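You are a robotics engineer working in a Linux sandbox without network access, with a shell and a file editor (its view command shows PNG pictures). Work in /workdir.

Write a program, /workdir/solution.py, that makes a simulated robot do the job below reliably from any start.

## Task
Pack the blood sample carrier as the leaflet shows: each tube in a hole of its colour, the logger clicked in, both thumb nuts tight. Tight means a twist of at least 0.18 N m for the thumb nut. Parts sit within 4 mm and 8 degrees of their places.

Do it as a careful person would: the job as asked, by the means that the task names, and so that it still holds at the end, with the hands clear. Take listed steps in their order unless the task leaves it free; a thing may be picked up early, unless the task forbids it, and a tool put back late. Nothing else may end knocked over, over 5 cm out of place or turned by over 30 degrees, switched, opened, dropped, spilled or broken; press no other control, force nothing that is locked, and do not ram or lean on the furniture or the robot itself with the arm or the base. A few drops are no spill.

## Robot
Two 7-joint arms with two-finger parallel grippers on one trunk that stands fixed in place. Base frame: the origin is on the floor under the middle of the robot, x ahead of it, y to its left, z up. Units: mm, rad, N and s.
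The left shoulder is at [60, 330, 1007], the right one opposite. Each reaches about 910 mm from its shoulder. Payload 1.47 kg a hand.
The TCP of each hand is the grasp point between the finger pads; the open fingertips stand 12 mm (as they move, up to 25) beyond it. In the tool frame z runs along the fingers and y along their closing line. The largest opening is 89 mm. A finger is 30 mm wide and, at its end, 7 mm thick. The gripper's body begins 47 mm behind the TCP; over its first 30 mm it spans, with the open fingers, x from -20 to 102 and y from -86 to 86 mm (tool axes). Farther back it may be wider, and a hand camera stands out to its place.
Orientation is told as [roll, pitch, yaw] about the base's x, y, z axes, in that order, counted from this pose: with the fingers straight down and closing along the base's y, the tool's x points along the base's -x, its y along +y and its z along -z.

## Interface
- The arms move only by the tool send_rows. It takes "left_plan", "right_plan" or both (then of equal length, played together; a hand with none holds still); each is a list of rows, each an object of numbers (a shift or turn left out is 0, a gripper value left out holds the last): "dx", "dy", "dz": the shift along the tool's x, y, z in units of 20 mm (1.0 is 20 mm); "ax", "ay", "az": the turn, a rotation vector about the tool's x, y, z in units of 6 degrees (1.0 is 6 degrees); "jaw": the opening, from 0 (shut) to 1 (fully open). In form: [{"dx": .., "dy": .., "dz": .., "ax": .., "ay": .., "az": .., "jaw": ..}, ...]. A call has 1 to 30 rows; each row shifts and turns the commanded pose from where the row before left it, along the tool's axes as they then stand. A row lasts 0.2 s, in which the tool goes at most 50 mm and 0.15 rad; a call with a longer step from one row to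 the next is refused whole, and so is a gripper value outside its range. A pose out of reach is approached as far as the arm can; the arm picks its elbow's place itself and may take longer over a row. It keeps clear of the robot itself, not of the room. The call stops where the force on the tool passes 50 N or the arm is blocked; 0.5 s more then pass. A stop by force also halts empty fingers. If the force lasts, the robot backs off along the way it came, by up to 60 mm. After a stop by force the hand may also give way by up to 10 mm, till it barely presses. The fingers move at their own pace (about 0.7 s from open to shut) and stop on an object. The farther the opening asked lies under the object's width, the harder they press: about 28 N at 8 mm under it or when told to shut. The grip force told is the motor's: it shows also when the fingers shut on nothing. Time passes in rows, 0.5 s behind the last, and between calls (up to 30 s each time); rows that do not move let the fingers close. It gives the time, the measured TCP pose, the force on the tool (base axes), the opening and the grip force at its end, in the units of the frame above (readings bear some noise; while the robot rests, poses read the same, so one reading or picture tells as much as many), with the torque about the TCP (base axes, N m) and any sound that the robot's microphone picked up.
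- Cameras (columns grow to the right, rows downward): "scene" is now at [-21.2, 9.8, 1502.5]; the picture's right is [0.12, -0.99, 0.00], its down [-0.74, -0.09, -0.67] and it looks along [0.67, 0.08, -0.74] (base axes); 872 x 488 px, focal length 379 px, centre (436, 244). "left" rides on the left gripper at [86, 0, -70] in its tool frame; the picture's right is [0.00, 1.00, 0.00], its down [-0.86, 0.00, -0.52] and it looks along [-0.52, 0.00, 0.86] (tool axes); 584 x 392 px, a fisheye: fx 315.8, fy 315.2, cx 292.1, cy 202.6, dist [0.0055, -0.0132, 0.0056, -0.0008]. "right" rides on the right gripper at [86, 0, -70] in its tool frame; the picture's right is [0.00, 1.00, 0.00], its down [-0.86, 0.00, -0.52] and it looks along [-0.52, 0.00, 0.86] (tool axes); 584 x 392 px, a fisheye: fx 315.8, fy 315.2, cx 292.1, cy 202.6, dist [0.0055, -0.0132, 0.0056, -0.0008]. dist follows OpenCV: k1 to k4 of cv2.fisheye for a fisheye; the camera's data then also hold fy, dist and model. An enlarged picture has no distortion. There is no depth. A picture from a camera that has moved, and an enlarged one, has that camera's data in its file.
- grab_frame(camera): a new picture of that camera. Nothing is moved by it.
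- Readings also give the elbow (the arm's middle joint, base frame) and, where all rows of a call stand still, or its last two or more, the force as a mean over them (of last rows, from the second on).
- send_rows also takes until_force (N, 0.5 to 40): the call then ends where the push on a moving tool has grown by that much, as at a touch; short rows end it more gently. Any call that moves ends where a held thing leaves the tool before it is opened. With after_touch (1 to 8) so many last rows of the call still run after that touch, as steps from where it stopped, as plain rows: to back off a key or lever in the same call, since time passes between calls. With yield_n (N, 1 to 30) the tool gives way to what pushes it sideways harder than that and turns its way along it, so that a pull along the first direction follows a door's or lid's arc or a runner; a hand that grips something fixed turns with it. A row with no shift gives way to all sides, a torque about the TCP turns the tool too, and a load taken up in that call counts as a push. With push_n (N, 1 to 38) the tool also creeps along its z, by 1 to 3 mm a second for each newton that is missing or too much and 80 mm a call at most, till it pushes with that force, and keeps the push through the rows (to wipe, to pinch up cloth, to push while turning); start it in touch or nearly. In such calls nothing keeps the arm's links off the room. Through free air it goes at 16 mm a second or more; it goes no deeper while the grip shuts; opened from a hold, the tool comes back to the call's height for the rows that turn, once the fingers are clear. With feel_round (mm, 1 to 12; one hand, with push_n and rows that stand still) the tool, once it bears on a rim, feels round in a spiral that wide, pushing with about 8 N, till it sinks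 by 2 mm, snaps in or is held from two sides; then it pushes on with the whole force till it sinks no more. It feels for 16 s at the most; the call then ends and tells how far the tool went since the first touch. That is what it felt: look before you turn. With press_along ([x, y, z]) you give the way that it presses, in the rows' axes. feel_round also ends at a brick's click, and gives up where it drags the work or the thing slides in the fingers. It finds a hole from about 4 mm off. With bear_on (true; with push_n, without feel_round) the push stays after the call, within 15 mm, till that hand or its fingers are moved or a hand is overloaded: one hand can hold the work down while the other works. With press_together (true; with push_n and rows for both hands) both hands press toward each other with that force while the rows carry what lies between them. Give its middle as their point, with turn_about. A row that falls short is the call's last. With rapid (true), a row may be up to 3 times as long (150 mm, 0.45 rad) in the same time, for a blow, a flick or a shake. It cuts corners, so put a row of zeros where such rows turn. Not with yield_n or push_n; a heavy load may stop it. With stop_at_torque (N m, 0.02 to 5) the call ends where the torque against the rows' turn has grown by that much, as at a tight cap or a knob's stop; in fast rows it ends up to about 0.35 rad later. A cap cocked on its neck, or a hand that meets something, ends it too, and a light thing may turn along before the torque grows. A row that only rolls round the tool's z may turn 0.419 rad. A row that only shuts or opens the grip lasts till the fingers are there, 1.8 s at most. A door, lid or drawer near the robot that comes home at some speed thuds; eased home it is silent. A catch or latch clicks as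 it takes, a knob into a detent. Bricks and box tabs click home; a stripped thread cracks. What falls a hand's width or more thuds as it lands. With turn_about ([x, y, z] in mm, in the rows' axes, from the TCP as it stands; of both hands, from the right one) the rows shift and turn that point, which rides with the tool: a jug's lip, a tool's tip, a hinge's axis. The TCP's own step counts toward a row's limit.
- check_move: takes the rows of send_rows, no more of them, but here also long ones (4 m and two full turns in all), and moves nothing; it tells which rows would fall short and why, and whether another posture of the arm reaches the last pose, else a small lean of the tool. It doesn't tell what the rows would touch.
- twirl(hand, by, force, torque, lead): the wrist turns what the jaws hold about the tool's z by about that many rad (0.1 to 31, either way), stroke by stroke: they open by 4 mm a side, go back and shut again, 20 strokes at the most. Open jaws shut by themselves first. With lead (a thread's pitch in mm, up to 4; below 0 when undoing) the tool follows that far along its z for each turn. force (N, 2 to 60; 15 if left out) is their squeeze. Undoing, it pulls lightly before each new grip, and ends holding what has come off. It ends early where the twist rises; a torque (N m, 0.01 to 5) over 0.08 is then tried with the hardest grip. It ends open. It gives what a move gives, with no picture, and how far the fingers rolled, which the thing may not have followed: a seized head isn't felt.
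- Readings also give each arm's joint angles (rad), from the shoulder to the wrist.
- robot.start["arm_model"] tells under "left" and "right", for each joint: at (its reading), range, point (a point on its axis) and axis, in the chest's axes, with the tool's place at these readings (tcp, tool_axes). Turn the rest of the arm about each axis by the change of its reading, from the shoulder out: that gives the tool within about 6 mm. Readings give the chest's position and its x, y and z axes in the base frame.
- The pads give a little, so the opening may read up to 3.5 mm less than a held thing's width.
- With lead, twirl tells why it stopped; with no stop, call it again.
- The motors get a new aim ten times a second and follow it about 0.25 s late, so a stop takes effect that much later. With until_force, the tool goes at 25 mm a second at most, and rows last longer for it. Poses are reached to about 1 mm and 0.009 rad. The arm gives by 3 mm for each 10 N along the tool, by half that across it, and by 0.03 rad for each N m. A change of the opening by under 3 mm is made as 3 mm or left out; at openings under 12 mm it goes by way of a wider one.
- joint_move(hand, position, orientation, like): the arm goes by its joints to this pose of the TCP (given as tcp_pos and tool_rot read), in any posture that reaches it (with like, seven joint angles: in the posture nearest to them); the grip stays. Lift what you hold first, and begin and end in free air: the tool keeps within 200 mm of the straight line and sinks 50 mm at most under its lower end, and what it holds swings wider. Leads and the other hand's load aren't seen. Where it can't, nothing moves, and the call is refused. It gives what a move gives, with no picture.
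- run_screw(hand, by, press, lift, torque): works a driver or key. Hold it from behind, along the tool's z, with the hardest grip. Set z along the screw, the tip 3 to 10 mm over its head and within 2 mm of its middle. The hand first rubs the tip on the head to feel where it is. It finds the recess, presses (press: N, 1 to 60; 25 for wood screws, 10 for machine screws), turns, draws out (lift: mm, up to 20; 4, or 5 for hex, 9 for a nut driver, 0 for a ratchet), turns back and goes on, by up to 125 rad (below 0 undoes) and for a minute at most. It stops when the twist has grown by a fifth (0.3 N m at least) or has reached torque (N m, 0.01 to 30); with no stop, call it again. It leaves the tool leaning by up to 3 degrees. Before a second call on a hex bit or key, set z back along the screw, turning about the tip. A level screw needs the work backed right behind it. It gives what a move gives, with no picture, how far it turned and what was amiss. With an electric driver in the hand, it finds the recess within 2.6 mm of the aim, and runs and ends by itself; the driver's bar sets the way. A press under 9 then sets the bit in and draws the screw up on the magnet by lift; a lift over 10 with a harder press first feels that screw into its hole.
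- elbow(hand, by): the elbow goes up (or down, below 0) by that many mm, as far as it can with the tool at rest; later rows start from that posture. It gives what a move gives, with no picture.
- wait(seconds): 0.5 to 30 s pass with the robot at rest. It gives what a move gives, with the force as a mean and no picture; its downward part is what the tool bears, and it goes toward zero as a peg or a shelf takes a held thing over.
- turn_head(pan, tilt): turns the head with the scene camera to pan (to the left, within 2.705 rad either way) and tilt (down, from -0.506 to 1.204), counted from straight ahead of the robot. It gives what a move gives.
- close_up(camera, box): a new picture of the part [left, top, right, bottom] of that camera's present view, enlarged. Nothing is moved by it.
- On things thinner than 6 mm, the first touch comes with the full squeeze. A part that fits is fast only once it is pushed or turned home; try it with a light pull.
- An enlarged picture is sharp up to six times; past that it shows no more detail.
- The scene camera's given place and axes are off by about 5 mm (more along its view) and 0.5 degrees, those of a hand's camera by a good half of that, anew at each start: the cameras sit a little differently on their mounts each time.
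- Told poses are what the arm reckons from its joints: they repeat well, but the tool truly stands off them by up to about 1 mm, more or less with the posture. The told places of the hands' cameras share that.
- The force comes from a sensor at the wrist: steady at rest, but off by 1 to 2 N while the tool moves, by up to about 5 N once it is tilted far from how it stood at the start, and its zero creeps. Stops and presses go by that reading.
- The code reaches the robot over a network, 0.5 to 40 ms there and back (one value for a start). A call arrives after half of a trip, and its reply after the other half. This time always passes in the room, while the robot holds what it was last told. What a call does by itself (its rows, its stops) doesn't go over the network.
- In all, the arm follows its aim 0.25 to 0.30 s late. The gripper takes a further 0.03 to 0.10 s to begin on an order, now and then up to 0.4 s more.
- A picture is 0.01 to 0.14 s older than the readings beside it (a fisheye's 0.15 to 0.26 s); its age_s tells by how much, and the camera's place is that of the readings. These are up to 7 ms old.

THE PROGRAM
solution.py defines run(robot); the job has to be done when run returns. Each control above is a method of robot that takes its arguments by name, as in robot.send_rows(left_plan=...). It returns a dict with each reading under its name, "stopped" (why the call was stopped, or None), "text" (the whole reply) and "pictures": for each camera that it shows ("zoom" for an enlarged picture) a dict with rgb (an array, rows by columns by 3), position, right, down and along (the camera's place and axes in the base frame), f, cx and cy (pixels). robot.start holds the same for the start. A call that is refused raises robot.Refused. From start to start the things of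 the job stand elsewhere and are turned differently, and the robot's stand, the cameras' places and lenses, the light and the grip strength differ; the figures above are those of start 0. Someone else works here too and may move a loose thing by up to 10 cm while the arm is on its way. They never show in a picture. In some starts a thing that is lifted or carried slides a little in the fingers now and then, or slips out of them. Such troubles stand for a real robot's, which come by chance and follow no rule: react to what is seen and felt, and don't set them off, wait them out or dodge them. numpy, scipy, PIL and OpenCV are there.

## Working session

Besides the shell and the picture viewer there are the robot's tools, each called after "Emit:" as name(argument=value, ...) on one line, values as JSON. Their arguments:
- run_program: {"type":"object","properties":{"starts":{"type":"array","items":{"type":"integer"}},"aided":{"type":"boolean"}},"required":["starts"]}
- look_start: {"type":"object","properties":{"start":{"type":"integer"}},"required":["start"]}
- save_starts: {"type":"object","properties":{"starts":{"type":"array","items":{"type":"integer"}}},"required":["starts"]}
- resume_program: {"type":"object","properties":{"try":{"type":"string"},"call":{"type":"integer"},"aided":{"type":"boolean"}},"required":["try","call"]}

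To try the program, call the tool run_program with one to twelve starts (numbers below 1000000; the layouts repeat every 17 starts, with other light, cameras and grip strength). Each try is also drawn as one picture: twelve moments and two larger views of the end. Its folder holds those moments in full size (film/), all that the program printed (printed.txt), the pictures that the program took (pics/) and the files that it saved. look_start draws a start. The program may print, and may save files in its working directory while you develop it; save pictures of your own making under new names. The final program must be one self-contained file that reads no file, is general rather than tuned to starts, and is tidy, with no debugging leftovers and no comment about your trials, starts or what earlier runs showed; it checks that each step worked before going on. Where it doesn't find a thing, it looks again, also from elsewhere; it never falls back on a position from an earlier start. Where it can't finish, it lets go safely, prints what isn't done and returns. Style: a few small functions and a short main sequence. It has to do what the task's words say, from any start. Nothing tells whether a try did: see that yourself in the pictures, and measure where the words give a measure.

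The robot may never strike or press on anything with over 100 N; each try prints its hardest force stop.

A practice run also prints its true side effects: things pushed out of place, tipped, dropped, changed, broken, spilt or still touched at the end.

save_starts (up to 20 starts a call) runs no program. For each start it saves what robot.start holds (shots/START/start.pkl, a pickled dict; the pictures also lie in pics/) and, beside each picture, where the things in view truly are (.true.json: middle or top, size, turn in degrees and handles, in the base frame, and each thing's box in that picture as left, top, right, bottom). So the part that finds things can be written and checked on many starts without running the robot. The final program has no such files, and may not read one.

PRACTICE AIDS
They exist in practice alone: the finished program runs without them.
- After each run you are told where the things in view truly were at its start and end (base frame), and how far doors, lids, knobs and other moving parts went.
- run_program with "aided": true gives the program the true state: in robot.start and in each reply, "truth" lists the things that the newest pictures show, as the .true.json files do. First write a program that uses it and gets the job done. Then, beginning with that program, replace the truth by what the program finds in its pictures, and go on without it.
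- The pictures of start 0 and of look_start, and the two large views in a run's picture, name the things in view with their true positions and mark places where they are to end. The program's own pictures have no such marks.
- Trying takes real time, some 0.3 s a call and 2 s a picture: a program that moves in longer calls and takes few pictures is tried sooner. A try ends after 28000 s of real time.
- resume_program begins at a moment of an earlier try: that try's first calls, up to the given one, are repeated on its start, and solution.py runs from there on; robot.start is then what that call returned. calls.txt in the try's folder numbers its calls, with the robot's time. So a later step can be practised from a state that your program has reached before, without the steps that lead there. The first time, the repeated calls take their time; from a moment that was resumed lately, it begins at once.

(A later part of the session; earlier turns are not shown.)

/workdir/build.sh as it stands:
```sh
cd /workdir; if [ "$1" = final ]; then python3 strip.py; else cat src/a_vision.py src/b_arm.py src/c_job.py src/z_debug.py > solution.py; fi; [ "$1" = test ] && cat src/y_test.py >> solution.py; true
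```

```bash
cd /workdir && cat src/a_vision.py
```

```text
"""Pack the blood sample carrier: rack, tubes, cool packs, logger, lid and thumb nuts.

Lengths are in mm, angles in rad, poses are 4 x 4 matrices in the base frame. Things are
found in the hand cameras by their colour and then fitted by their edges.
"""
from contextlib import suppress
from dataclasses import dataclass, field
from itertools import product

import cv2
import numpy as np
from numpy.linalg import inv, norm
from scipy.ndimage import map_coordinates
from scipy.spatial import cKDTree
from scipy.spatial.transform import Rotation


# ---------------------------------------------------------------- geometry

def frame(x=0.0, y=0.0, z=0.0, yaw=0.0):
    c, s = np.cos(yaw), np.sin(yaw)
    return np.array([[c, -s, 0, x], [s, c, 0, y], [0, 0, 1, z], [0, 0, 0, 1]])


def motion(vector):
    """The pose given by a shift and a rotation vector."""
    pose = frame(*vector[:3])
    pose[:3, :3] = Rotation.from_rotvec(vector[3:6]).as_matrix()
    return pose


def turn_of(pose):
    return Rotation.from_matrix(pose[:3, :3]).as_rotvec()


def moved(pose, points):
    return points @ pose[:3, :3].T + pose[:3, 3]


def raised(pose, by):
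    return frame(z=by) @ pose


def at_height(pose, z):
    return raised(pose, z - pose[2, 3])


def tool(heading, lean):
    """Fingers down, the camera towards `heading`, the wrist leaning away from it."""
    return frame(yaw=heading) @ motion([0, 0, 0, 0, -lean, 0]) @ np.diag([1.0, -1, -1, 1])


def oblong(length, width, *levels, x=0.0, y=0.0, corner=0.0):
    """The outline of a rectangle with round corners, at each of these heights."""
    angles = np.linspace(0, np.pi / 2, 8 if corner else 1)
    return np.array([[x + i * (length / 2 - corner) + corner * np.cos(a + k * np.pi / 2),
                      y + j * (width / 2 - corner) + corner * np.sin(a + k * np.pi / 2), z]
                     for z in levels
                     for k, (i, j) in enumerate(((1, 1), (-1, 1), (-1, -1), (1, -1)))
                     for a in angles])


def disc(radius, *levels, x=0.0, y=0.0):
    return oblong(2 * radius, 2 * radius, *levels, x=x, y=y, corner=radius)


def block(length, width, low, high, radius):
    """The outline of a box whose upper edges are rounded."""
    return np.vstack([oblong(length, width, low, high - radius, corner=radius)]
                     + [oblong(length - 2 * inset, width - 2 * inset, high - sunk, corner=radius - inset + 0.01)
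                        for inset, sunk in ((0.3 * radius, 0.3 * radius), (radius, 0))])


def along(line, spacing):
    """Points at about even steps along a line through these points."""
    run = np.r_[0, np.cumsum(norm(np.diff(line, axis=0), axis=1))]
    steps = np.linspace(0, run[-1], int(run[-1] / spacing) + 2)
    return np.stack([np.interp(steps, run, column) for column in line.T], 1)


def surface(prism):
    """Points all over the sides and the top of a prism."""
    low, high = (along(np.vstack([ring, ring[:1]]), 5) for ring in np.split(prism, 2))
    sides = [low + (high - low) * t for t in np.linspace(0, 1, int(np.ptp(prism[:, 2]) / 7) + 2)]
    top = [high[::2] + (high.mean(0) - high[::2]) * t for t in (0.25, 0.5, 0.75)]
    return np.vstack(sides + top)


# ---------------------------------------------------------------- the things of the job

BENCH = 740.0                       # heights are reckoned so that each hand finds the bench here
BENCH_COLOUR = (150, 135, 112)      # pictures are white-balanced to this
COLOURS = {  # hue, half its range, saturation, brightness; RGB weights that make the colour stand out
    "blue": (220, 16, (0.35, 1), (35, 400), (-1, 0, 1)),
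    "cyan": (168, 30, (0.18, 1), (45, 400), (-0.7, 1, -0.3)),
    "orange": (20, 10, (0.48, 1), (65, 400), (1, -0.6, -0.4)),
    "purple": (274, 22, (0.28, 1), (45, 400), (0, -1, 1)),
    "red": (358, 12, (0.42, 1), (60, 400), (1, -1, 0)),
    "yellow": (48, 10, (0.52, 1), (70, 400), (0.5, 0.5, -1)),
    "green": (127, 26, (0.28, 1), (45, 400), (-1, 1, 0)),
    "white": (0, 180, (0, 0.15), (105, 400), (-0.3, 0, 1)),
    "dark": (0, 180, (0, 0.25), (0, 88), (-0.5, -0.5, 0)),
    "glass": (0, 180, (0, 0.2), (88, 400), (-1, 0, 0.5)),
}
HOLE_COLUMNS = {"purple": -48, "red": -16, "yellow": 16, "green": 48}
HOLE_ROWS = (14, -14)
POCKET, FLOOR, DECK, LEDGE = -22, 12, 32, 26
SLOT_ROW, PACK_SLOTS, POSTS, POST_TOP = 34, (-53, 53), (-94, 94), 126
THREAD_TOP, THREAD_FOOT, PITCH = 117, 111, 1.0
LEAFLET_WIDTH = 430


@dataclass(eq=False)
class Kind:
    """A part's shape in its own frame, whose origin lies under its middle."""
    name: str
    colour: str                 # the colour it is found by
    blob: np.ndarray            # the part of it that has this colour
    solids: list                # prisms that make it up
    outlines: list              # (points, colour inside) of the edges to fit
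    turns: int = 1              # in how many turns about its axis it looks alike
    holds: list = field(default_factory=list)   # ways to grip it: heading, width, depth, shifts, play
    drops: tuple = (0,)         # from how high it may slide into its seat
    base: float = 0             # its height over the bench where it is stored
    tip: float = 0              # for a kind that lies: by how much it must be tipped to stand again

    def __post_init__(self):
        self.skin = np.vstack([surface(prism) for prism in self.solids])
        self.height = self.skin[:, 2].max()
        self.centre = frame(self.solids[0][:, 0].mean())
        self.about_face = self.centre @ frame(yaw=np.pi) @ inv(self.centre)


def lying_kind(kind, size, hold, tip):
    """A kind that has fallen over towards +x; its origin is on the edge of its foot."""
    box = oblong(*size[:2], 0, size[2], x=size[0] / 2)
    return Kind(kind.name, kind.colour, box, [box], [(box, kind.colour)], holds=[hold], tip=tip)


def tube_kind(colour):
    cap = np.vstack([disc(8, 66, 83), disc(7, 84)])
    return Kind(f"{colour} tube", colour, cap, [disc(8, 66, 84), disc(6.5, 2, 66)], [(cap, colour)],
                12, [(0, 16, 15, (0,), 5)], (0, 8, 17), 6)


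CARRIER = Kind(
    "carrier", "blue", oblong(220, 120, 0, DECK),
    [oblong(220, 120, 0, DECK)] + [disc(r, low, high, x=x) for x in POSTS
                                   for r, low, high in ((6, DECK, 108), (3, 108, POST_TOP))],
    [(np.vstack([oblong(220, 120, LEDGE, corner=6), oblong(212, 112, DECK, corner=3)]), "blue"),
     (oblong(147.7, 57.6, DECK, y=POCKET), "dark"), (oblong(27.3, 17.3, DECK, y=SLOT_ROW), "dark")]
    + [(oblong(65.4, 21.3, DECK, x=x, y=SLOT_ROW), "dark") for x in PACK_SLOTS])
RACK = Kind(
    "rack", "white", oblong(146, 56, 42), [oblong(146, 56, 0, 42)],
    [(disc(12, 42, x=x, y=y), colour) for colour, x in HOLE_COLUMNS.items() for y in HOLE_ROWS],
    1, [(0, 56, 17, (0, -15, 15, -30, 30, -55, 55), 14)])
TUBES = {colour: tube_kind(colour) for colour in HOLE_COLUMNS}
STAND = Kind("tube stand", "dark", oblong(170, 80, 0, 36), [oblong(170, 80, 0, 36)], [], 2)
PACK_BODY = block(64, 20, 0.3, 80, 0.8)
PACK = Kind("cool pack", "cyan", PACK_BODY, [oblong(64, 20, 0, 80), disc(6, 80, 88)], [(PACK_BODY, "cyan")],
            2, [(0, 20, 30, (0, -18, 18), 10), (np.pi / 2, 64, 20, (0, -5, 5), 8)], (0, 8, 14))
LOGGER_BODY = block(26, 16, 0.5, 84, 1.3)
LOGGER = Kind("logger", "orange", LOGGER_BODY, [oblong(26, 16, 0, 84)], [(LOGGER_BODY, "orange")],
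              1, [(0, 16, 16, (0,), 8), (np.pi / 2, 26, 15, (0,), 8)], (0, 7, 13))
HANDLE = block(76, 14, 87, 113, 3)
LID = Kind("lid", "blue", HANDLE, [oblong(220, 120, 0, 87), oblong(76, 14, 87, 113)],
           [(HANDLE, "blue"), (block(220, 120, 0, 87, 1.5), "glass")],
           2, [(0, 14, 22, (0, -15, 15), 14), (np.pi / 2, 76, 21, (0,), 12)])
NUT = Kind("thumb nut", "dark", disc(14, 4, 18), [disc(14, 0, 18)], [(disc(13.9, 4.5, 18), "dark")],
           12, [(0, 28, 14, (0,), 8)])
LYING = {RACK: lying_kind(RACK, (42, 146, 56), (np.pi / 2, 42, 18, (0, -20, 20), 14), 0.87),
         PACK: lying_kind(PACK, (80, 64, 20), (0, 64, 17, (-20, 20), 12), np.pi / 2),
         LOGGER: lying_kind(LOGGER, (84, 26, 16), (0, 26, 13, (-22, 22), 12), np.pi / 2)}
STOCK = {CARRIER: 1, RACK: 1, LID: 1, LOGGER: 1, PACK: 2, NUT: 2, **dict.fromkeys(TUBES.values(), 2)}


@dataclass(eq=False)
class Thing:
    kind: Kind
    pose: np.ndarray
    score: float = 0.0
    seat: np.ndarray = None     # its pose on the carrier, once it is packed
    faced: bool = False         # whether its front has been told from its back

    def solids(self):
        return [moved(self.pose, prism) for prism in self.kind.solids]

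    def points(self):
        return moved(self.pose, self.kind.skin)


# ---------------------------------------------------------------- seeing

class Picture:
    """An enlarged hand-camera picture, with its colours and the camera's pose corrected."""

    def __init__(self, shot, balance, mount, offset, fingers):
        self.rgb = cv2.GaussianBlur(shot["rgb"].astype(np.float32) * np.float32(balance), (0, 0), 0.8)
        self.hsv = cv2.cvtColor(self.rgb, cv2.COLOR_RGB2HSV)
        self.focal, self.centre = shot["f"], np.array([shot["cx"], shot["cy"]]) - 0.5
        told = frame(*shot["position"])
        told[:3, :3] = Rotation.from_matrix(np.transpose([shot["right"], shot["down"], shot["along"]])).as_matrix()
        self.camera = frame(*offset) @ told @ mount
        self.fingers = self.cover(fingers) > 0
        self.channels = {}

    def pixels(self, points):
        seen = moved(inv(self.camera), points)
        return seen[:, :2] / np.maximum(seen[:, 2:], 10) * self.focal + self.centre

    def hull(self, points):
        return cv2.convexHull(np.float32(self.pixels(points)))

    def ground(self, pixels, z):
        """Where the rays through these pixels meet the height z."""
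        rays = np.insert((pixels - self.centre) / self.focal, 2, 1, axis=-1) @ self.camera[:3, :3].T
        return self.camera[:3, 3] + rays * (z - self.camera[2, 3]) / rays[..., 2:]

    def mask(self, colour):
        hue, spread, saturation, brightness, _ = COLOURS[colour]
        h, s, v = cv2.split(self.hsv)
        return ((abs((h - hue + 180) % 360 - 180) <= spread) & (s >= saturation[0]) & (s <= saturation[1])
                & (v >= brightness[0]) & (v <= brightness[1]) & ~self.fingers)

    def share(self, colour, points):
        """The share of these points that show in this colour."""
        return map_coordinates(np.float32(self.mask(colour)), self.pixels(points).T[::-1], order=0).mean()

    def blobs(self, colour, hidden=False, thinnest=1):
        mask = np.uint8(self.mask(colour) & ~np.bool_(hidden))
        for operation, size in ((cv2.MORPH_OPEN, thinnest), (cv2.MORPH_CLOSE, 5)):
            mask = cv2.morphologyEx(mask, operation, np.ones((size, size)))
        return [c for c in cv2.findContours(mask, cv2.RETR_LIST, cv2.CHAIN_APPROX_NONE)[0]
                if cv2.contourArea(c, True) < -60]

    def cover(self, solids):
        """For each pixel, the top of the highest of these solids that shows there."""
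        tops = np.zeros(self.rgb.shape[:2], np.float32)
        for solid in sorted(solids, key=lambda s: s[:, 2].max()):
            if moved(inv(self.camera), solid)[:, 2].min() > 10:
                cv2.fillConvexPoly(tops, np.int32(self.hull(solid)), float(solid[:, 2].max()))
        return cv2.dilate(tops, np.ones((5, 5)))

    def edges(self, pose, outline, colour, reach, cover):
        """Visible points of an outline, their normals, and the edge found within `reach` pixels of each."""
        if colour not in self.channels:
            self.channels[colour] = self.rgb @ np.float32(COLOURS[colour][4])
        corners = self.pixels(moved(pose, outline))
        ring = cv2.convexHull(np.float32(corners), returnPoints=False)[:, 0]
        ring = np.r_[ring, ring[0]]
        sides = np.diff(corners[ring], axis=0)
        run = np.r_[0, np.cumsum(norm(sides, axis=1))]
        steps = np.arange(1, min(run[-1], 8000), 4)
        points = np.stack([np.interp(steps, run, column) for column in outline[ring].T], 1)
        normals = (sides[:, ::-1] * (1, -1) / np.diff(run)[:, None])[np.searchsorted(run, steps) - 1]
        placed = moved(pose, points)
        pixels = self.pixels(placed)
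        hidden = map_coordinates(cover + 1e4 * self.fingers, pixels.T[::-1], order=0, cval=1e4) > placed[:, 2] + 2
        points, normals, pixels = points[~hidden], normals[~hidden], pixels[~hidden]
        offsets = np.arange(-reach - 2, reach + 2.1, 0.5)
        grid = pixels[:, None] + offsets[:, None] * normals[:, None]
        profile = map_coordinates(self.channels[colour], [grid[..., 1], grid[..., 0]], order=1, mode="nearest")
        slope, offsets = (profile[:, :-4] - profile[:, 4:]) / 2, offsets[3:-3]
        peaks = slope[:, 1:-1] * (slope[:, 1:-1] > np.maximum(np.maximum(slope[:, :-2], slope[:, 2:]), 1.5))
        best = np.argmax(peaks * np.exp(-0.5 * (offsets / reach) ** 2), axis=1)
        before, peak, after = (slope[np.arange(len(best)), best + k] for k in range(3))
        offset = offsets[best] + 0.25 * (before - after) / np.where(peaks.any(1), before - 2 * peak + after, np.nan)
        return points, normals, pixels + offset[:, None] * normals, len(steps)


# How far a fit may shift a thing along its three axes and turn it about them.
ON_BENCH = (30, 30, 0.01, 1e-4, 1e-4, 0.3)
ANY_LEVEL = (30, 30, 3, 1e-4, 1e-4, 0.3)
IN_PLACE = (3, 3, 0.1, 1e-4, 1e-4, 0.03)
IN_HAND = (1, 0.3, 1, 0.003, 0.02, 0.01)
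IN_SEAT = (2, 2, 2, 0.01, 0.01, 0.03)
ON_RIM = (4, 4, 8, 0.1, 0.1, 0.1)
ON_POST = (9, 9, 0.01, 1e-4, 1e-4, 1e-5)
WITH_CAMERA = (30, 30, 0.2, 1e-4, 1e-4, 0.3) + (5, 5, 5, 0.02, 0.02, 0.02)


def fit(pictures, pose, outlines, slack=ON_BENCH, others=(), pivot=None, search=10):
    """Fit a thing's pose to its edges; six more figures in `slack` also fit the camera on its mount.

    Gives the pose, the share of the visible outline that lies on an edge, the share of the
    outline that is visible, and the camera's correction.
    """
    pivot = pose if pivot is None else pivot
    covers = [picture.cover(others) for picture in pictures]
    slack, size = np.array(slack), len(slack)

    def placed(x):
        return pivot @ motion(x) @ inv(pivot) @ pose

    def apparent(picture, x):
        return picture.camera @ inv(picture.camera @ motion(x[6:])) @ placed(x) if size > 6 else placed(x)

    def misfit(x):
        return np.concatenate([((p.pixels(moved(apparent(p, x), points)) - found) * normals).sum(1)
                               for p, (points, normals, found) in zip(pictures, seen)])

    x = np.zeros(size)
    for reach in [pixels for pixels in (40, 20, 14, 10, 5, 3, 2) if pixels <= search]:
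        edges = [[p.edges(apparent(p, x), *outline, reach, cover) for outline in outlines]
                 for p, cover in zip(pictures, covers)]
        seen = [[np.vstack([e[k] for e in found]) for k in range(3)] for found in edges]
        error = misfit(x)
        good = np.isfinite(error)
        slopes = np.stack([(misfit(x + step) - error)[good] / 1e-5 for step in 1e-5 * np.eye(size)], 1)
        step = np.zeros(size)
        for scale in np.geomspace(reach, max(0.4, reach / 5), 8):
            weighted = slopes.T / (1 + ((error[good] + slopes @ step) / scale) ** 2)
            step = -np.linalg.solve(weighted @ slopes + np.diag(slack ** -2.0), weighted @ error[good] + x / slack ** 2)
        x = x + step
    support = np.sum(abs(misfit(x)) < 1.3) / max(len(error), 12)
    visible = len(error) / max(sum(e[3] for found in edges for e in found), 1)
    return placed(x), support, visible, motion(x[6:]) if size > 6 else None


def overlay(picture, blob, kind, pose):
    """Slide a thing over the bench till it covers the blob; gives their overlap and that pose."""
    def middle(hull):
        m = cv2.moments(hull)
        return picture.ground(np.array([m["m10"], m["m01"]]) / max(m["m00"], 1), centre[2])

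    centre = moved(pose, kind.blob).mean(0)
    pose = frame(*(middle(blob) - centre)) @ pose
    pose = frame(*(middle(blob) - middle(picture.hull(moved(pose, kind.blob))))) @ pose
    hull = picture.hull(moved(pose, kind.blob))
    common = cv2.intersectConvexConvex(blob, hull)[0]
    return common / (cv2.contourArea(blob) + cv2.contourArea(hull) - common), pose


def spot(picture, kind, others=()):
    """All things of this kind that stand on the bench in the picture."""
    things = []
    for blob in picture.blobs(kind.colour):
        blob = cv2.convexHull(np.float32(blob))
        yaws = np.arange(0, np.pi, np.pi / 18) if kind.turns <= 2 else [0]
        matches = [overlay(picture, blob, kind, frame(z=BENCH + kind.base, yaw=yaw)) for yaw in yaws]
        overlap, pose = max(matches, key=lambda match: match[0])
        if overlap > 0.62:
            fits = [fit([picture], guess, kind.outlines, others=others)
                    for guess in [pose] + [pose @ kind.about_face] * (kind.turns == 1)]
            pose, support, visible, _ = max(fits, key=lambda f: f[1])
            if support > 0.5 and visible > 0.5:
                things.append(Thing(kind, pose, overlap * support * visible))
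    return things
```

```bash
cd /workdir && cat src/b_arm.py; cat src/z_debug.py
```

```text
# ---------------------------------------------------------------- the arms

class Trouble(Exception):
    """A step did not go as planned."""


FAR_VIEW, NEAR_VIEW = [142, 0, 442, 300], [110, 10, 474, 374]
CAMERA, CAMERA_TILT = np.array([86, 0, -70]), 0.543
FULL_STRETCH = 640


def fingertip(opening):
    """How far the fingertips stand beyond the TCP."""
    return 25 - max(opening - 15, 0) ** 2 / 420


def hand_boxes(opening):
    """Lower and upper corners of the boxes that hold the hand's half on the tool's +y side."""
    tip, inner = fingertip(opening), opening / 2
    ys, zs = np.linspace((inner + 14, tip - 37), (56 + 0.35 * opening, -32 - 0.35 * opening), 4).T
    boxes = np.array([
        [-15, 15, inner, inner + 7, tip - 40, tip],                         # pad
        [-9, 9, inner, inner + 13.5, tip - 45, tip - 8],                    # back of the finger
        *([-x, x, inner, y, -80, z] for x, y, z in zip((14, 12, 7), ys[1:], zs)),   # slanting links
        [-22, 28, 0, 52, -80, -47], [-38, 38, 0, 52, -160, -80],            # body
        [-55, 0, 0, 16, -117, -79],                                         # box on its back
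        [0, 108, 0, 20, -110, -60], [-55, 55, 0, 55, -310, -160]])          # camera, wrist
    return boxes[:, ::2], boxes[:, 1::2]


def lowest(pose, opening):
    """The height of the hand's lowest point."""
    low, high = hand_boxes(opening)
    up = pose[2, :3] * (1, np.sign(pose[2, 1]) * -1, 1)
    return pose[2, 3] + np.minimum(low * up, high * up).sum(1).min()


def clearance(pose, opening, points):
    """The gap between the hand and these points, counted up to 20 mm."""
    points = moved(inv(pose), points)
    points[:, 1] = abs(points[:, 1])
    points = points[(points[:, 1] < 105) & (points[:, 0] > -75) & (points[:, 0] < 130) & (points[:, 2] < 45)]
    low, high = hand_boxes(opening)
    gaps = np.maximum(np.maximum(low[:, None] - points, points - high[:, None]), 0)
    return np.sqrt((gaps ** 2).sum(2).min(initial=400))


class Arm:
    """One arm, commanded by poses in the base frame."""

    def __init__(self, robot, name):
        self.robot, self.name, self.side = robot, name, 1 if name == "left" else -1
        self.shoulder = np.add(robot.start["chest position"], (60, 330 * self.side, 0))
        self.reading, self.sounds = robot.start, ""
        self.mount, self.offset, self.balance = np.eye(4), np.zeros(3), None    # calibration
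        self.aim = self.pose()                  # the pose last commanded
        self.load = np.zeros((0, 3))            # points of the held thing, in the tool's frame
        self.keep_off = np.zeros((0, 3))        # points at the back that no path may come near
        self.rest = frame(570, 500 * self.side, 1100) @ tool(0, 0.2)

    def read(self, key):
        return self.reading[f"{self.name}_{key}"]

    def pose(self):
        pose = frame(*self.read("tcp_pos"))
        pose[:3, :3] = Rotation.from_euler("xyz", self.read("tool_rot")).as_matrix() @ np.diag([-1, 1, -1])
        return frame(*self.offset) @ pose

    def to_wrist(self, pose):
        return pose[:3, 3] - 246.9 * pose[:3, 2] - self.shoulder

    def stretch(self, pose):
        """How far upper arm and forearm have to span for this pose."""
        span = self.to_wrist(pose)
        axial = span @ pose[:3, 2]
        return np.hypot(axial, np.sqrt(span @ span - axial ** 2) - 76)

    def bearing(self, pose):
        """The direction of the arm, and how far the hand is twisted from it."""
        x, y, _ = self.to_wrist(pose)
        arm = np.arctan2(y, x)
        return arm, (np.arctan2(pose[0, 1], -pose[1, 1]) - arm + np.pi) % (2 * np.pi) - np.pi

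    def strain(self, pose):
        """How awkward a pose is: far out, close in, too flat or with a twisted wrist."""
        stretch, twist = self.stretch(pose), abs(self.bearing(pose)[1])
        if stretch > FULL_STRETCH or twist > 2.5 or pose[2, 2] > -0.49:
            return np.inf
        return (max(stretch - 610, 0) + max(430 - norm(self.to_wrist(pose)[:2]), 0)) / 25 + 0.3 * twist ** 2

    def in_reach(self, pose):
        """The pose, drawn towards the shoulder as far as is needed."""
        inward = (self.shoulder - pose[:3, 3])[:2]
        for _ in range(300):
            if self.stretch(pose) > FULL_STRETCH + 3:
                pose = frame(*inward / norm(inward)) @ pose
        return pose

    def off_back(self, pose):
        """The pose, drawn back as far as is needed to keep hand and load off the leaflet."""
        for _ in range(12):
            near = len(self.load) and len(self.keep_off) and cKDTree(self.keep_off).query(
                moved(pose, self.load), distance_upper_bound=12)[0].min() < 12
            if near or clearance(pose, 89, self.keep_off) < 12:
                pose = frame(x=-5) @ pose
        return pose

    def path(self, start, end, step):
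        """Poses on the way, turning the wrist the way round that keeps it off its stops."""
        first, last = sum(self.bearing(start)), sum(self.bearing(end))
        tilt = turn_of(inv(frame(yaw=-first) @ start) @ frame(yaw=-last) @ end)
        shift = end[:3, 3] - start[:3, 3]
        count = int(np.ceil(max(norm(shift) / step, (abs(last - first) + norm(tilt)) / 0.14, 1e-3)))
        poses = [frame(*(start[:3, 3] + t * shift), t * (last - first)) @ frame(*-start[:3, 3]) @ start
                 @ motion([0, 0, 0, *(t * tilt)]) for t in np.arange(1, count + 1) / count]
        swing = abs(last - first) > 0.3
        return [self.in_reach(self.off_back(pose) if swing and 2 < k < count - 3 else pose)
                for k, pose in enumerate(poses)]

    def call(self, control, **arguments):
        try:
            self.reading = getattr(self.robot, control)(**arguments)
        except self.robot.Refused as refusal:
            self.aim = self.pose()
            raise Trouble(str(refusal)) from refusal
        self.sounds += str(self.reading.get("heard", ""))

    def send(self, poses, jaw=None, **guards):
        """Play one row for each pose; tells whether an asked-for touch ended them."""
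        rows = []
        for pose in poses:
            step = inv(self.aim) @ pose
            shift, turn = step[:3, 3].round(1), np.degrees(turn_of(step)).round(2)     # the rows' resolution
            rows.append(dict(zip(("dx", "dy", "dz", "ax", "ay", "az"), map(float, [*shift / 20, *turn / 6]))))
            self.aim = self.aim @ motion([*shift, *np.radians(turn)])
        if jaw is not None:
            rows[0]["jaw"] = float(np.clip(jaw / 89, 0, 1))
        self.call("send_rows", **{f"{self.name}_plan": rows}, **guards)
        stopped = self.reading["stopped"] or ""
        if "as far along" in stopped and "until_force" in guards:
            self.aim = at_height(self.aim, self.pose()[2, 3])
        elif stopped or "out of reach" in self.reading["text"] or "feel_round" in guards:
            self.aim = self.pose()
            if not (guards and "asked" in stopped or "feel_round" in guards):
                raise Trouble(stopped or f"the {self.name} arm cannot reach there")
        return bool(stopped)

    def go(self, *goals, step=32, pause=0, jaw=None, **guards):
        """Move through these poses; tells whether an asked-for touch ended the move."""
        poses = [self.aim]
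        for goal in goals:
            poses += self.path(poses[-1], goal, step)
        poses = poses[1:] + pause * poses[-1:]
        return any(self.send(poses[k:k + 30], jaw, **guards) for k in range(0, len(poses), 30))

    def home_in(self, pose, heights, point=np.eye(4)):
        """Come down over a pose, correcting by the readings; gives the aim that truly brings the point there."""
        aim = pose
        for height in heights:
            if self.go(raised(aim, height), step=8, pause=1, until_force=5):
                break
            aim = frame(*0.6 * ((raised(pose, height) - self.pose()) @ point)[:3, 3]) @ aim
        return aim

    def jaw(self, opening):
        self.go(pause=2, jaw=opening)
        return self.read("width")

    def unfold(self):
        """Into the rest pose, in a posture that leaves the wrist free to turn both ways."""
        with suppress(Trouble):
            self.go(frame(*np.subtract((450, 450 * self.side, 1100), self.aim[:3, 3])) @ self.aim)
        angles = Rotation.from_matrix(self.rest[:3, :3] @ np.diag([-1, 1, -1])).as_euler("xyz")
        self.call("joint_move", hand=self.name, position=self.rest[:3, 3].tolist(),
                  orientation=angles.tolist(), like=[0, 0.3, 0, 1.6, 0, 1.2, 0])
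        self.aim = frame(*self.offset) @ self.rest

    def look(self, box):
        """A picture with the arm at rest."""
        self.go(pause=2)
        lag = inv(self.aim) @ self.pose()
        if norm(lag[:3, 3]) > 2.5 or norm(turn_of(lag)) > 0.015:
            self.aim = self.pose()
        shot = self.robot.close_up(camera=self.name, box=box)["pictures"]["zoom"]
        if self.balance is None:
            self.balance = BENCH_COLOUR / np.median(shot["rgb"][100:440].reshape(-1, 3), axis=0)
        low, high = hand_boxes(self.read("width"))
        fingers = [moved(self.pose(), np.array(list(product(*zip(a, b)))) * (1, side, 1))
                   for a, b in zip(low[:5], high[:5]) for side in (1, -1)]
        return Picture(shot, self.balance, self.mount, self.offset, fingers)

    def viewpoint(self, target, distance, attitude):
        """The pose from which the target shows above the fingers."""
        sight = np.array([-np.sin(CAMERA_TILT - 0.2), 0, np.cos(CAMERA_TILT - 0.2)])
        return frame(*target) @ attitude @ frame(*(-distance * sight - CAMERA))


# ---------------------------------------------------------------- choosing grips

@dataclass(eq=False)
class Grip:
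    pose: np.ndarray            # the hand's pose on the thing
    width: float
    opening: float              # before gripping and after letting go
    cost: float


def grips(kind):
    """All ways to hold a thing from above, with the hand leaning about its closing line."""
    found = []
    for (heading, width, depth, shifts, play), lean in product(kind.holds, np.radians(np.arange(-30, 56, 5))):
        for shift, flip in product(shifts, (0, np.pi) if kind.turns == 1 else (0,)):
            top = 80 if kind is PACK else kind.height
            cover = depth - 15 * abs(np.sin(lean))
            tip = kind.centre @ frame(yaw=heading + flip) @ frame(shift + cover / 2 * np.tan(lean), 0, top - cover)
            cost = (lean / 0.5) ** 2 * (3 if lean < 0 else 1) + (shift / 25) ** 2
            found.append(Grip(tip @ tool(0, lean) @ frame(z=-fingertip(width)), width, width + play, cost))
    return found


def stance(arm, kind, grip, pose, points, ceiling, drops=(0,)):
    """The best way to be at a thing with this grip: (cost, the thing's pose so turned, drop), or None."""
    options = []
    for turn, drop in product(range(kind.turns), drops):
        turned = pose @ frame(yaw=2 * np.pi * turn / kind.turns)
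        strain = max(arm.strain(place @ grip.pose) for place in (raised(turned, drop), at_height(turned, ceiling)))
        if strain < np.inf and lowest(turned @ grip.pose, grip.width) > BENCH + 2:
            options.append((strain + drop / 10, turned, drop))
    best = None
    for cost, turned, drop in sorted(options, key=lambda option: option[0]):
        if best is None or cost + 0.4 < best[0]:
            gap = clearance(raised(turned, drop) @ grip.pose, grip.opening, points)
            if gap > 2 and (best is None or cost + 8 / gap < best[0]):
                best = (cost + 8 / gap, turned, drop)
    return best


# ---- development only
_N = [0]
def _fmt(a):
    if isinstance(a, np.ndarray) and a.shape == (4, 4):
        r = np.degrees(turn_of(a))
        return "<%.1f %.1f %.1f|%.1f %.1f %.1f>" % (*a[:3, 3], *r)
    if isinstance(a, np.ndarray): return "[" + " ".join(("%.3f" if abs(a).max() < .03 else "%.1f") % v for v in a) + "]"
    if isinstance(a, (float, np.floating)): return "%.2f" % a
    return str(a)
_LOG = open("log.txt", "w")
def log(*args, pic=None, draw=()):
    tag = ""
    if pic is not None:
        _N[0] += 1; tag = "#%d" % _N[0]
        im = np.ascontiguousarray(np.clip(pic.rgb[..., ::-1], 0, 255).astype(np.uint8))
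        for pose, kind in draw:
            for V, c in kind.outlines:
                cv2.polylines(im, [np.round(pic.hull(moved(pose, V)) * 16).astype(np.int32)], True, (0, 255, 255), 1, cv2.LINE_AA, 4)
        cv2.imwrite("o%03d.jpg" % _N[0], im)
        pickle.dump(dict(camera=pic.camera, focal=pic.focal, centre=pic.centre, draw=[(p, k.name) for p, k in draw], **pic.debug), open("o%03d.pkl" % _N[0], "wb"))
    print(*map(_fmt, args), tag, file=_LOG, flush=True)
_look = Arm.look
def _look2(self, box):
    p = _look(self, box); p.debug = dict(hand=self.pose(), width=self.read("width"), balance=self.balance, jpg=cv2.imencode(".png", np.clip(p.rgb[..., ::-1], 0, 255).astype(np.uint8))[1]); return p
Arm.look = _look2
_send = Arm.send
_SEEN = set()
def _send2(self, poses, jaw=None, **guards):
    try: return _send(self, poses, jaw, **guards)
    finally:
        o = self.reading
        ex = [l for l in o["text"].split("\n") if l.split(":")[0] not in self.robot.start and not any(k in l for k in ("mean force", "joints allow", "stops so far", "as much as was asked"))]
        if ex: log("   >>", o["t"], ex)
Arm.send = _send2

import pickle, time
class _Counting:
    def __init__(self, robot): self._r, self.calls, self.start, self.Refused = robot, 0, robot.start, robot.Refused
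    def __getstate__(self): return {}
    def __getattr__(self, name):
        if name.startswith("_"): raise AttributeError(name)
        def call(**kw):
            self.calls += 1
            return getattr(self._r, name)(**kw)
        return call
_run = run
def run(robot):
    t0 = time.time()
    _run(_Counting(robot))
    log("real", time.time() - t0, "cpu", time.process_time())

def dump(bench):
    n = bench.arms[0].robot.calls
    pickle.dump(dict(things=[(t.kind.name + '!' * bool(t.kind.tip), t.pose, t.seat, t.faced) for t in bench.things], lost=bench.lost, leaflet=bench.leaflet, extent=bench.extent,
                     arms=[(a.mount, a.offset, a.balance, a.aim, a.sounds) for a in bench.arms]), open("state%d.pkl" % n, "wb"))
    return n
def restore(robot, blob, calls):
    import base64
    d = pickle.loads(base64.b64decode(blob)); bench = Bench(robot); robot.calls = calls
    kinds = {k.name + '!' * bool(k.tip): k for k in [*STOCK, STAND, *LYING.values()]}; bench.lost = d.get('lost', {})
    bench.things = [Thing(kinds[k], p, seat=s, faced=f) for k, p, s, f in d["things"]]
    bench.carrier = [t for t in bench.things if t.kind is CARRIER][0]; bench.leaflet, bench.extent = d["leaflet"], d["extent"]
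    for a, v in zip(bench.arms, d["arms"]): a.mount, a.offset, a.balance, a.aim, a.sounds = v; a.keep_off = bench.leaflet
    return bench
_Picture = Picture.__init__
TRUTH = {}
_call = _Counting.__getattr__
def _call2(self, name):
    f = _call(self, name)
    def call(**kw):
        r = f(**kw)
        if r.get("truth"): TRUTH["now"] = r["truth"]
        return r
    return call
_Counting.__getattr__ = _call2
_measure = measure
def measure(bench, arm, kind, held):
    new = _measure(bench, arm, kind, held)
    if TRUTH:
        t = TRUTH["now"]; t = t if isinstance(t, list) else [x for v in t.values() for x in v]
        mid = lambda h: moved(arm.pose() @ h, np.array([0, 0, kind.height / 2]))
        best = min(t, key=lambda x: norm(np.array(x["centre"]) - mid(new)))
        log("   TRUE", {k: v for k, v in best.items() if k != "box"}, "before", mid(held), "after", mid(new), "offset", arm.offset)
    return new
```

```bash
cd /workdir && python3 dropt.py 058_start144 548 15 99 'bench.review(); bench.survey()' && grep -n "#####" runs/058_start144/log.txt | tail -12; sed -n 268,325p src/c_job.py
```

```text
123:##### put in a green tube 341 
132:##### put in a cool pack 371 
141:##### put in a cool pack 403 
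148:##### put in a cool pack 419 
165:##### put in the logger 477 
175:##### click the logger in 511 
178:##### put on the lid 516 
188:##### put on the lid 548 
192:##### put on the lid 558 
196:##### put on the lid 568 
232:##### put on the lid 691 
238:##### put on the lid 705 
# ---------------------------------------------------------------- moving things

def pick(bench, move):
    """Look at the thing from close by, grip it and lift it."""
    arm, grip, thing, kind, pose = move.arm, move.grip, move.thing, move.thing.kind, move.start
    log("==", kind.name, arm.name, move.cost, "width", grip.width, "lean", np.degrees(np.arccos(-grip.pose[2, 2])), "drop", move.drop, np.array(arm.read("joint angles")))
    hand = pose @ grip.pose
    bench.travel(arm, raised(hand, bench.ceiling() - lowest(hand, grip.opening)), jaw=grip.opening + 10)
    for close in (False, True):
        if close and arm.go(raised(hand, min(45, arm.aim[2, 3] - hand[2, 3])), until_force=5):
            raise Trouble(f"the hand met something over the {kind.name}")
        picture = arm.look(NEAR_VIEW)
        slack = (*ON_BENCH[:5], 0.3 if kind.turns <= 2 else 1e-5)
        pose, support, _, _ = fit([picture], pose, kind.outlines, slack, bench.solids(thing), search=20)
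        log("  at", kind.name, support, pose, pic=picture, draw=[(pose, kind)])
        if support < 0.4:
            bench.forget(thing)
            raise Trouble(f"the {kind.name} is not where it was")
        shift, thing.pose, hand = apart(pose @ grip.pose, hand), pose, pose @ grip.pose
        if shift > 10:
            raise Trouble(f"the {kind.name} has moved")
    move.start = pose
    arm.go(raised(hand, 40), jaw=grip.opening)
    if arm.go(arm.home_in(hand, (36, 33)), step=5, until_force=5):
        raise Trouble(f"the fingers met something at the {kind.name}")
    held = inv(arm.pose()) @ pose
    width = arm.jaw(grip.width - 10)
    log("  gripped", width, arm.read("grip_force"), held @ grip.pose)
    bench.forget(thing)
    if abs(width - grip.width) > 3.5:
        arm.jaw(grip.opening)
        raise Trouble(f"the {kind.name} is not in the grip")
    move.held = frame(y=-(held @ grip.pose)[1, 3]) @ held
    bench.carrying, arm.load = move, moved(held, kind.skin[::7])
    arm.go(raised(hand, 45), step=10)
    arm.go(at_height(pose, bench.ceiling()) @ grip.pose)


def measure(bench, arm, kind, held):
    """From one picture: the carrier's pose, and the pose of the held thing in the hand."""
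    picture, hand = arm.look(NEAR_VIEW), arm.pose()
    pose, support, _, _ = fit([picture], hand @ held, kind.outlines, IN_HAND, pivot=hand, search=20)
    hiding = bench.solids(bench.carrier) + Thing(kind, pose).solids()[kind is LID:]
    carrier, match, _, _ = fit([picture], bench.carrier.pose, CARRIER.outlines, IN_PLACE, hiding)
    log("  held", support, inv(hand) @ pose @ inv(held), "carrier", match, carrier,
        pic=picture, draw=[(pose, kind), (carrier, CARRIER)])
    if match < (0.2 if kind is NUT else 0.45):
        raise Trouble("the carrier is not where it was")
    if match > 0.85 and kind not in (LID, NUT):
        bench.set_carrier(at_height(carrier, BENCH))
    return inv(hand) @ pose if support > 0.5 else held


def lower(arm, held, goal, entry, drop, feel=False):
    """Lower the held thing to its goal, gently where it enters its hole; tells whether it got there."""
    def gap():
        log("    gap", (arm.pose() @ held)[:3, 3] - goal[:3, 3], turn_of(arm.pose() @ held @ inv(goal)), arm.read("ft_force"))
        return (arm.pose() @ held)[2, 3] - goal[2, 3]
```

Emit:
resume_program(try="058_start144", call=548)

```text
start 144: the program ran to its end; ended at 1256 s after 270 calls; force stops 0; side effects: none; picture: runs/059_start144/film.png
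truly, at the start (base frame, mm): sample carrier middle [612.0, -96.0, 803.0], turned -91.0 degrees; white tube rack middle [732.0, 83.0, 761.0], turned -174.0 degrees; carrier lid middle [775.0, -351.0, 796.0], turned 0.0 degrees; purple sample tube middle [649.0, 206.0, 788.0], turned -97.0 degrees; purple sample tube middle [682.0, 162.0, 788.0], turned -97.0 degrees; red sample tube middle [658.0, 286.0, 788.0], turned -47.0 degrees; red sample tube middle [691.0, 241.0, 788.0], turned -47.0 degrees; yellow sample tube middle [644.0, 167.0, 788.0], turned -122.0 degrees; yellow sample tube middle [696.0, 281.0, 788.0], turned -122.0 degrees; green sample tube middle [653.0, 246.0, 788.0], turned -72.0 degrees; green sample tube middle [686.0, 202.0, 788.0], turned -72.0 degrees; cool pack middle [516.0, -277.0, 784.0], turned -100.0 degrees; cool pack middle [581.0, -359.0, 784.0], turned 64.0 degrees; temperature logger middle [575.0, 131.0, 782.0], turned -81.0 degrees; thumb nut middle [713.0, -160.0, 749.0], turned 155.0 degrees; thumb nut middle [798.0, 232.0, 749.0], turned -90.0 degrees
truly, at the end (base frame, mm): sample carrier middle [612.0, -96.0, 803.0], turned -91.0 degrees; white tube rack middle [589.0, -95.0, 773.0], turned -91.0 degrees; carrier lid middle [613.0, -96.0, 822.0], turned 89.0 degrees; purple sample tube middle [604.0, -47.0, 802.0], turned -149.0 degrees; purple sample tube middle [576.0, -47.0, 802.0], turned -98.0 degrees; red sample tube middle [604.0, -79.0, 802.0], turned -138.0 degrees; red sample tube middle [575.0, -79.0, 802.0], turned -44.0 degrees; yellow sample tube middle [575.0, -111.0, 802.0], turned -108.0 degrees; yellow sample tube middle [603.0, -111.0, 802.0], turned 150.0 degrees; green sample tube middle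 [603.0, -144.0, 802.0], turned -160.0 degrees; green sample tube middle [574.0, -144.0, 802.0], turned -64.0 degrees; cool pack middle [647.0, -43.0, 796.0], turned -91.0 degrees; cool pack middle [645.0, -149.0, 796.0], turned 89.0 degrees; temperature logger middle [646.0, -97.0, 794.0], turned -91.0 degrees; thumb nut middle [610.0, -190.0, 860.0], turned 155.0 degrees; thumb nut middle [614.0, -2.0, 860.0], turned -133.0 degrees
```

```bash
cd /workdir && cat runs/059_start144/printed.txt; cut -c1-200 runs/059_start144/log.txt | head -50; python3 dropt.py 058_start149 387 12 99 'bench.review(); bench.survey()'
```

```text
review 0.88 <612.5 -94.3 771.2|0.0 0.2 -91.3> <612.2 -94.1 771.1|0.0 0.2 -91.4> #1
review 0.88 <612.5 -94.3 771.2|0.0 0.2 -91.3> <612.2 -94.1 771.1|0.0 0.2 -91.4> #2
survey #3
survey #4
survey #5
survey #6
##### put on the lid 576 
== lid right 0.96 width 76 lean 0.00 drop 0 [-0.3 0.1 0.8 1.5 -0.2 1.2 0.5] 
  at lid 0.63 <611.9 -94.5 771.1|0.0 0.2 -91.3> #7
  at lid 0.61 <611.9 -94.4 771.1|0.0 0.2 -91.3> #8
  gripped 76.00 26.70 <0.0 0.4 0.1|0.2 0.0 -0.0> 
  held 0.42 <8.4 -0.0 -5.9|0.1 -5.4 -0.2> carrier 0.91 <612.4 -96.2 740.0|-0.0 -0.0 -91.3> #9
    gap [0.1 -0.1 13.8] [0.003 0.003 -0.002] [-0.7, -0.9, -2.9] 
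    gap [0.7 -0.0 -0.4] [0.001 -0.002 -0.002] [-2.2, -2.2, 0.6] 
  placed 0.83 <-0.4 1.1 -1.1|0.3 -0.0 -0.1> rival 0.36 <-2.5 4.2 14.7|4.2 0.5 -0.8> #10
##### put on a thumb nut 606 
== thumb nut left 1.82 width 28 lean 20.00 drop 0 [0.0 0.0 -0.4 1.7 0.1 1.2 -0.4] 
  at thumb nut 0.97 <797.2 232.2 740.0|-0.0 -0.0 -2.8> #11
  at thumb nut 1.00 <797.3 232.2 740.0|-0.0 -0.0 -2.8> #12
  gripped 28.00 24.20 <-0.3 0.2 0.2|0.1 -0.2 0.1> 
  held 1.00 <0.3 0.3 -0.1|-0.0 0.3 -0.1> carrier 0.43 <617.3 -95.6 740.0|-0.0 -0.0 -91.2> #13
    gap [-0.5 0.2 5.2] [-0.001 -0.001 0.003] [2.0, -1.7, -1.2] 
    gap [0.0 0.7 -0.3] [-0.002 -0.002 0.002] [-0.2, 0.4, 2.1] 
    gap [0.0 0.7 -0.3] [-0.002 -0.002 0.002] [-0.2, 0.4, 2.1] 
  placed 1.00 <-0.3 0.1 0.7|-0.0 0.1 -0.3> rival 1.00 <-0.3 -0.0 2.1|-3.5 1.7 0.6> #14
##### put on a thumb nut 638 
== thumb nut right 2.41 width 28 lean 5.00 drop 0 [-0.8 0.1 0.5 1.7 0.0 1.2 -0.3] 
  at thumb nut 0.95 <740.9 -198.7 740.0|0.0 -0.0 0.0> #15
  at thumb nut 0.93 <740.6 -198.7 740.0|0.0 -0.0 0.0> #16
  gripped 27.60 24.80 <0.2 -0.2 -0.9|0.1 0.2 0.0> 
  held 0.98 <-0.7 -0.6 1.3|0.1 0.5 0.0> carrier 0.74 <612.8 -95.1 740.0|-0.0 -0.0 -91.2> #17
    gap [-0.4 0.1 4.8] [-0.003 0.003 -0.003] [-0.6, -1.2, -0.1] 
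    gap [-0.7 -0.4 -0.9] [-0.003 0.003 -0.003] [-0.6, -0.9, 0.5] 
    gap [-0.7 -0.4 -0.9] [-0.003 0.003 -0.003] [-0.6, -0.9, 0.5] 
  placed 0.86 <0.1 -0.2 -0.5|0.1 0.0 -0.0> rival 0.88 <-0.1 0.2 -0.4|2.4 1.3 0.1> #18
##### tighten a thumb nut 670 
stroke left 0.00 60.72 -122.62 
  nut 0.86 <613.5 -1.3 857.0|-0.0 -0.0 -91.2> <613.7 -2.0 857.0|-0.0 -0.0 -91.2> #19
  stroke 6 0.02 116.49 [2.3 -0.8] [0.3 0.4] [613.5 -0.7] 
  stroke 6 0.03 115.98 [-0.6 0.2] [0.2 1.1] [613.4 -0.6] 
  stroke 6 -0.01 115.47 [0.7 -0.2] [0.6 0.0] [613.5 -0.6] 
  stroke 6 0.02 114.96 [0.000 0.000] [0.000 0.000] [613.5 -0.6] 
  stroke 6 0.02 114.45 [0.6 -0.1] [0.2 1.1] [613.6 -0.5] 
  stroke 6 -0.01 113.95 [0.1 0.3] [0.0 0.2] [613.6 -0.4] 
  stroke 6 -0.01 113.44 [-0.5 0.5] [-0.2 0.1] [613.6 -0.4] 
  stroke 6 -0.02 112.93 [-0.4 0.0] [-0.9 0.6] [613.4 -0.3] 
  stroke 6 -0.00 112.42 [-0.2 -0.4] [-0.1 0.1] [613.4 -0.4] 
  stroke 6 0.02 111.91 [0.6 -0.2] [0.5 -0.5] [613.5 -0.4] 
  stroke 6 -0.03 111.40 [0.7 -0.4] [-0.4 0.7] [613.5 -0.4] 
  stroke 6 0.06 111.00 [-0.7 1.0] [-0.1 2.0] [613.5 -0.1] 
```

Emit:
resume_program(try="058_start149", call=387)

```text
start 149: the program ran to its end; ended at 1198 s after 388 calls; force stops 0; side effects: none; picture: runs/060_start149/film.png
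truly, at the start (base frame, mm): sample carrier middle [697.0, -50.0, 803.0], turned 116.0 degrees; white tube rack middle [575.0, 196.0, 761.0], turned 107.0 degrees; carrier lid middle [747.0, -318.0, 796.0], turned -94.0 degrees; purple sample tube middle [690.0, 187.0, 788.0], turned -76.0 degrees; purple sample tube middle [737.0, 157.0, 788.0], turned -76.0 degrees; red sample tube middle [671.0, 264.0, 788.0], turned -26.0 degrees; red sample tube middle [717.0, 235.0, 788.0], turned -26.0 degrees; yellow sample tube middle [700.0, 148.0, 788.0], turned -101.0 degrees; yellow sample tube middle [707.0, 273.0, 788.0], turned -101.0 degrees; green sample tube middle [680.0, 225.0, 788.0], turned -51.0 degrees; green sample tube middle [727.0, 196.0, 788.0], turned -51.0 degrees; cool pack middle [540.0, -243.0, 784.0], turned 121.0 degrees; cool pack middle [626.0, -403.0, 784.0], turned 9.0 degrees; temperature logger middle [556.0, 7.0, 782.0], turned -113.0 degrees; thumb nut middle [530.0, 82.0, 749.0], turned 65.0 degrees; thumb nut middle [624.0, -222.0, 749.0], turned 103.0 degrees
truly, at the end (base frame, mm): sample carrier middle [697.0, -50.0, 803.0], turned 115.0 degrees; white tube rack middle [717.0, -40.0, 773.0], turned 115.0 degrees; carrier lid middle [698.0, -51.0, 822.0], turned -65.0 degrees; purple sample tube middle [750.0, -78.0, 802.0], turned -86.0 degrees; purple sample tube middle [724.0, -90.0, 802.0], turned -108.0 degrees; red sample tube middle [711.0, -61.0, 802.0], turned -90.0 degrees; red sample tube middle [736.0, -49.0, 802.0], turned -26.0 degrees; yellow sample tube middle [722.0, -19.0, 802.0], turned -110.0 degrees; yellow sample tube middle [697.0, -32.0, 802.0], turned -165.0 degrees; green sample tube middle [709.0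, 9.0, 802.0], turned -19.0 degrees; green sample tube middle [684.0, -3.0, 802.0], turned -114.0 degrees; cool pack middle [689.0, -112.0, 796.0], turned 115.0 degrees; cool pack middle [644.0, -17.0, 796.0], turned 116.0 degrees; temperature logger middle [666.0, -65.0, 794.0], turned 115.0 degrees; thumb nut middle [657.0, 35.0, 860.0], turned 3.0 degrees; thumb nut middle [737.0, -135.0, 860.0], turned 85.0 degrees
Trouble (put on a thumb nut): the thumb nut is not in the grip
```

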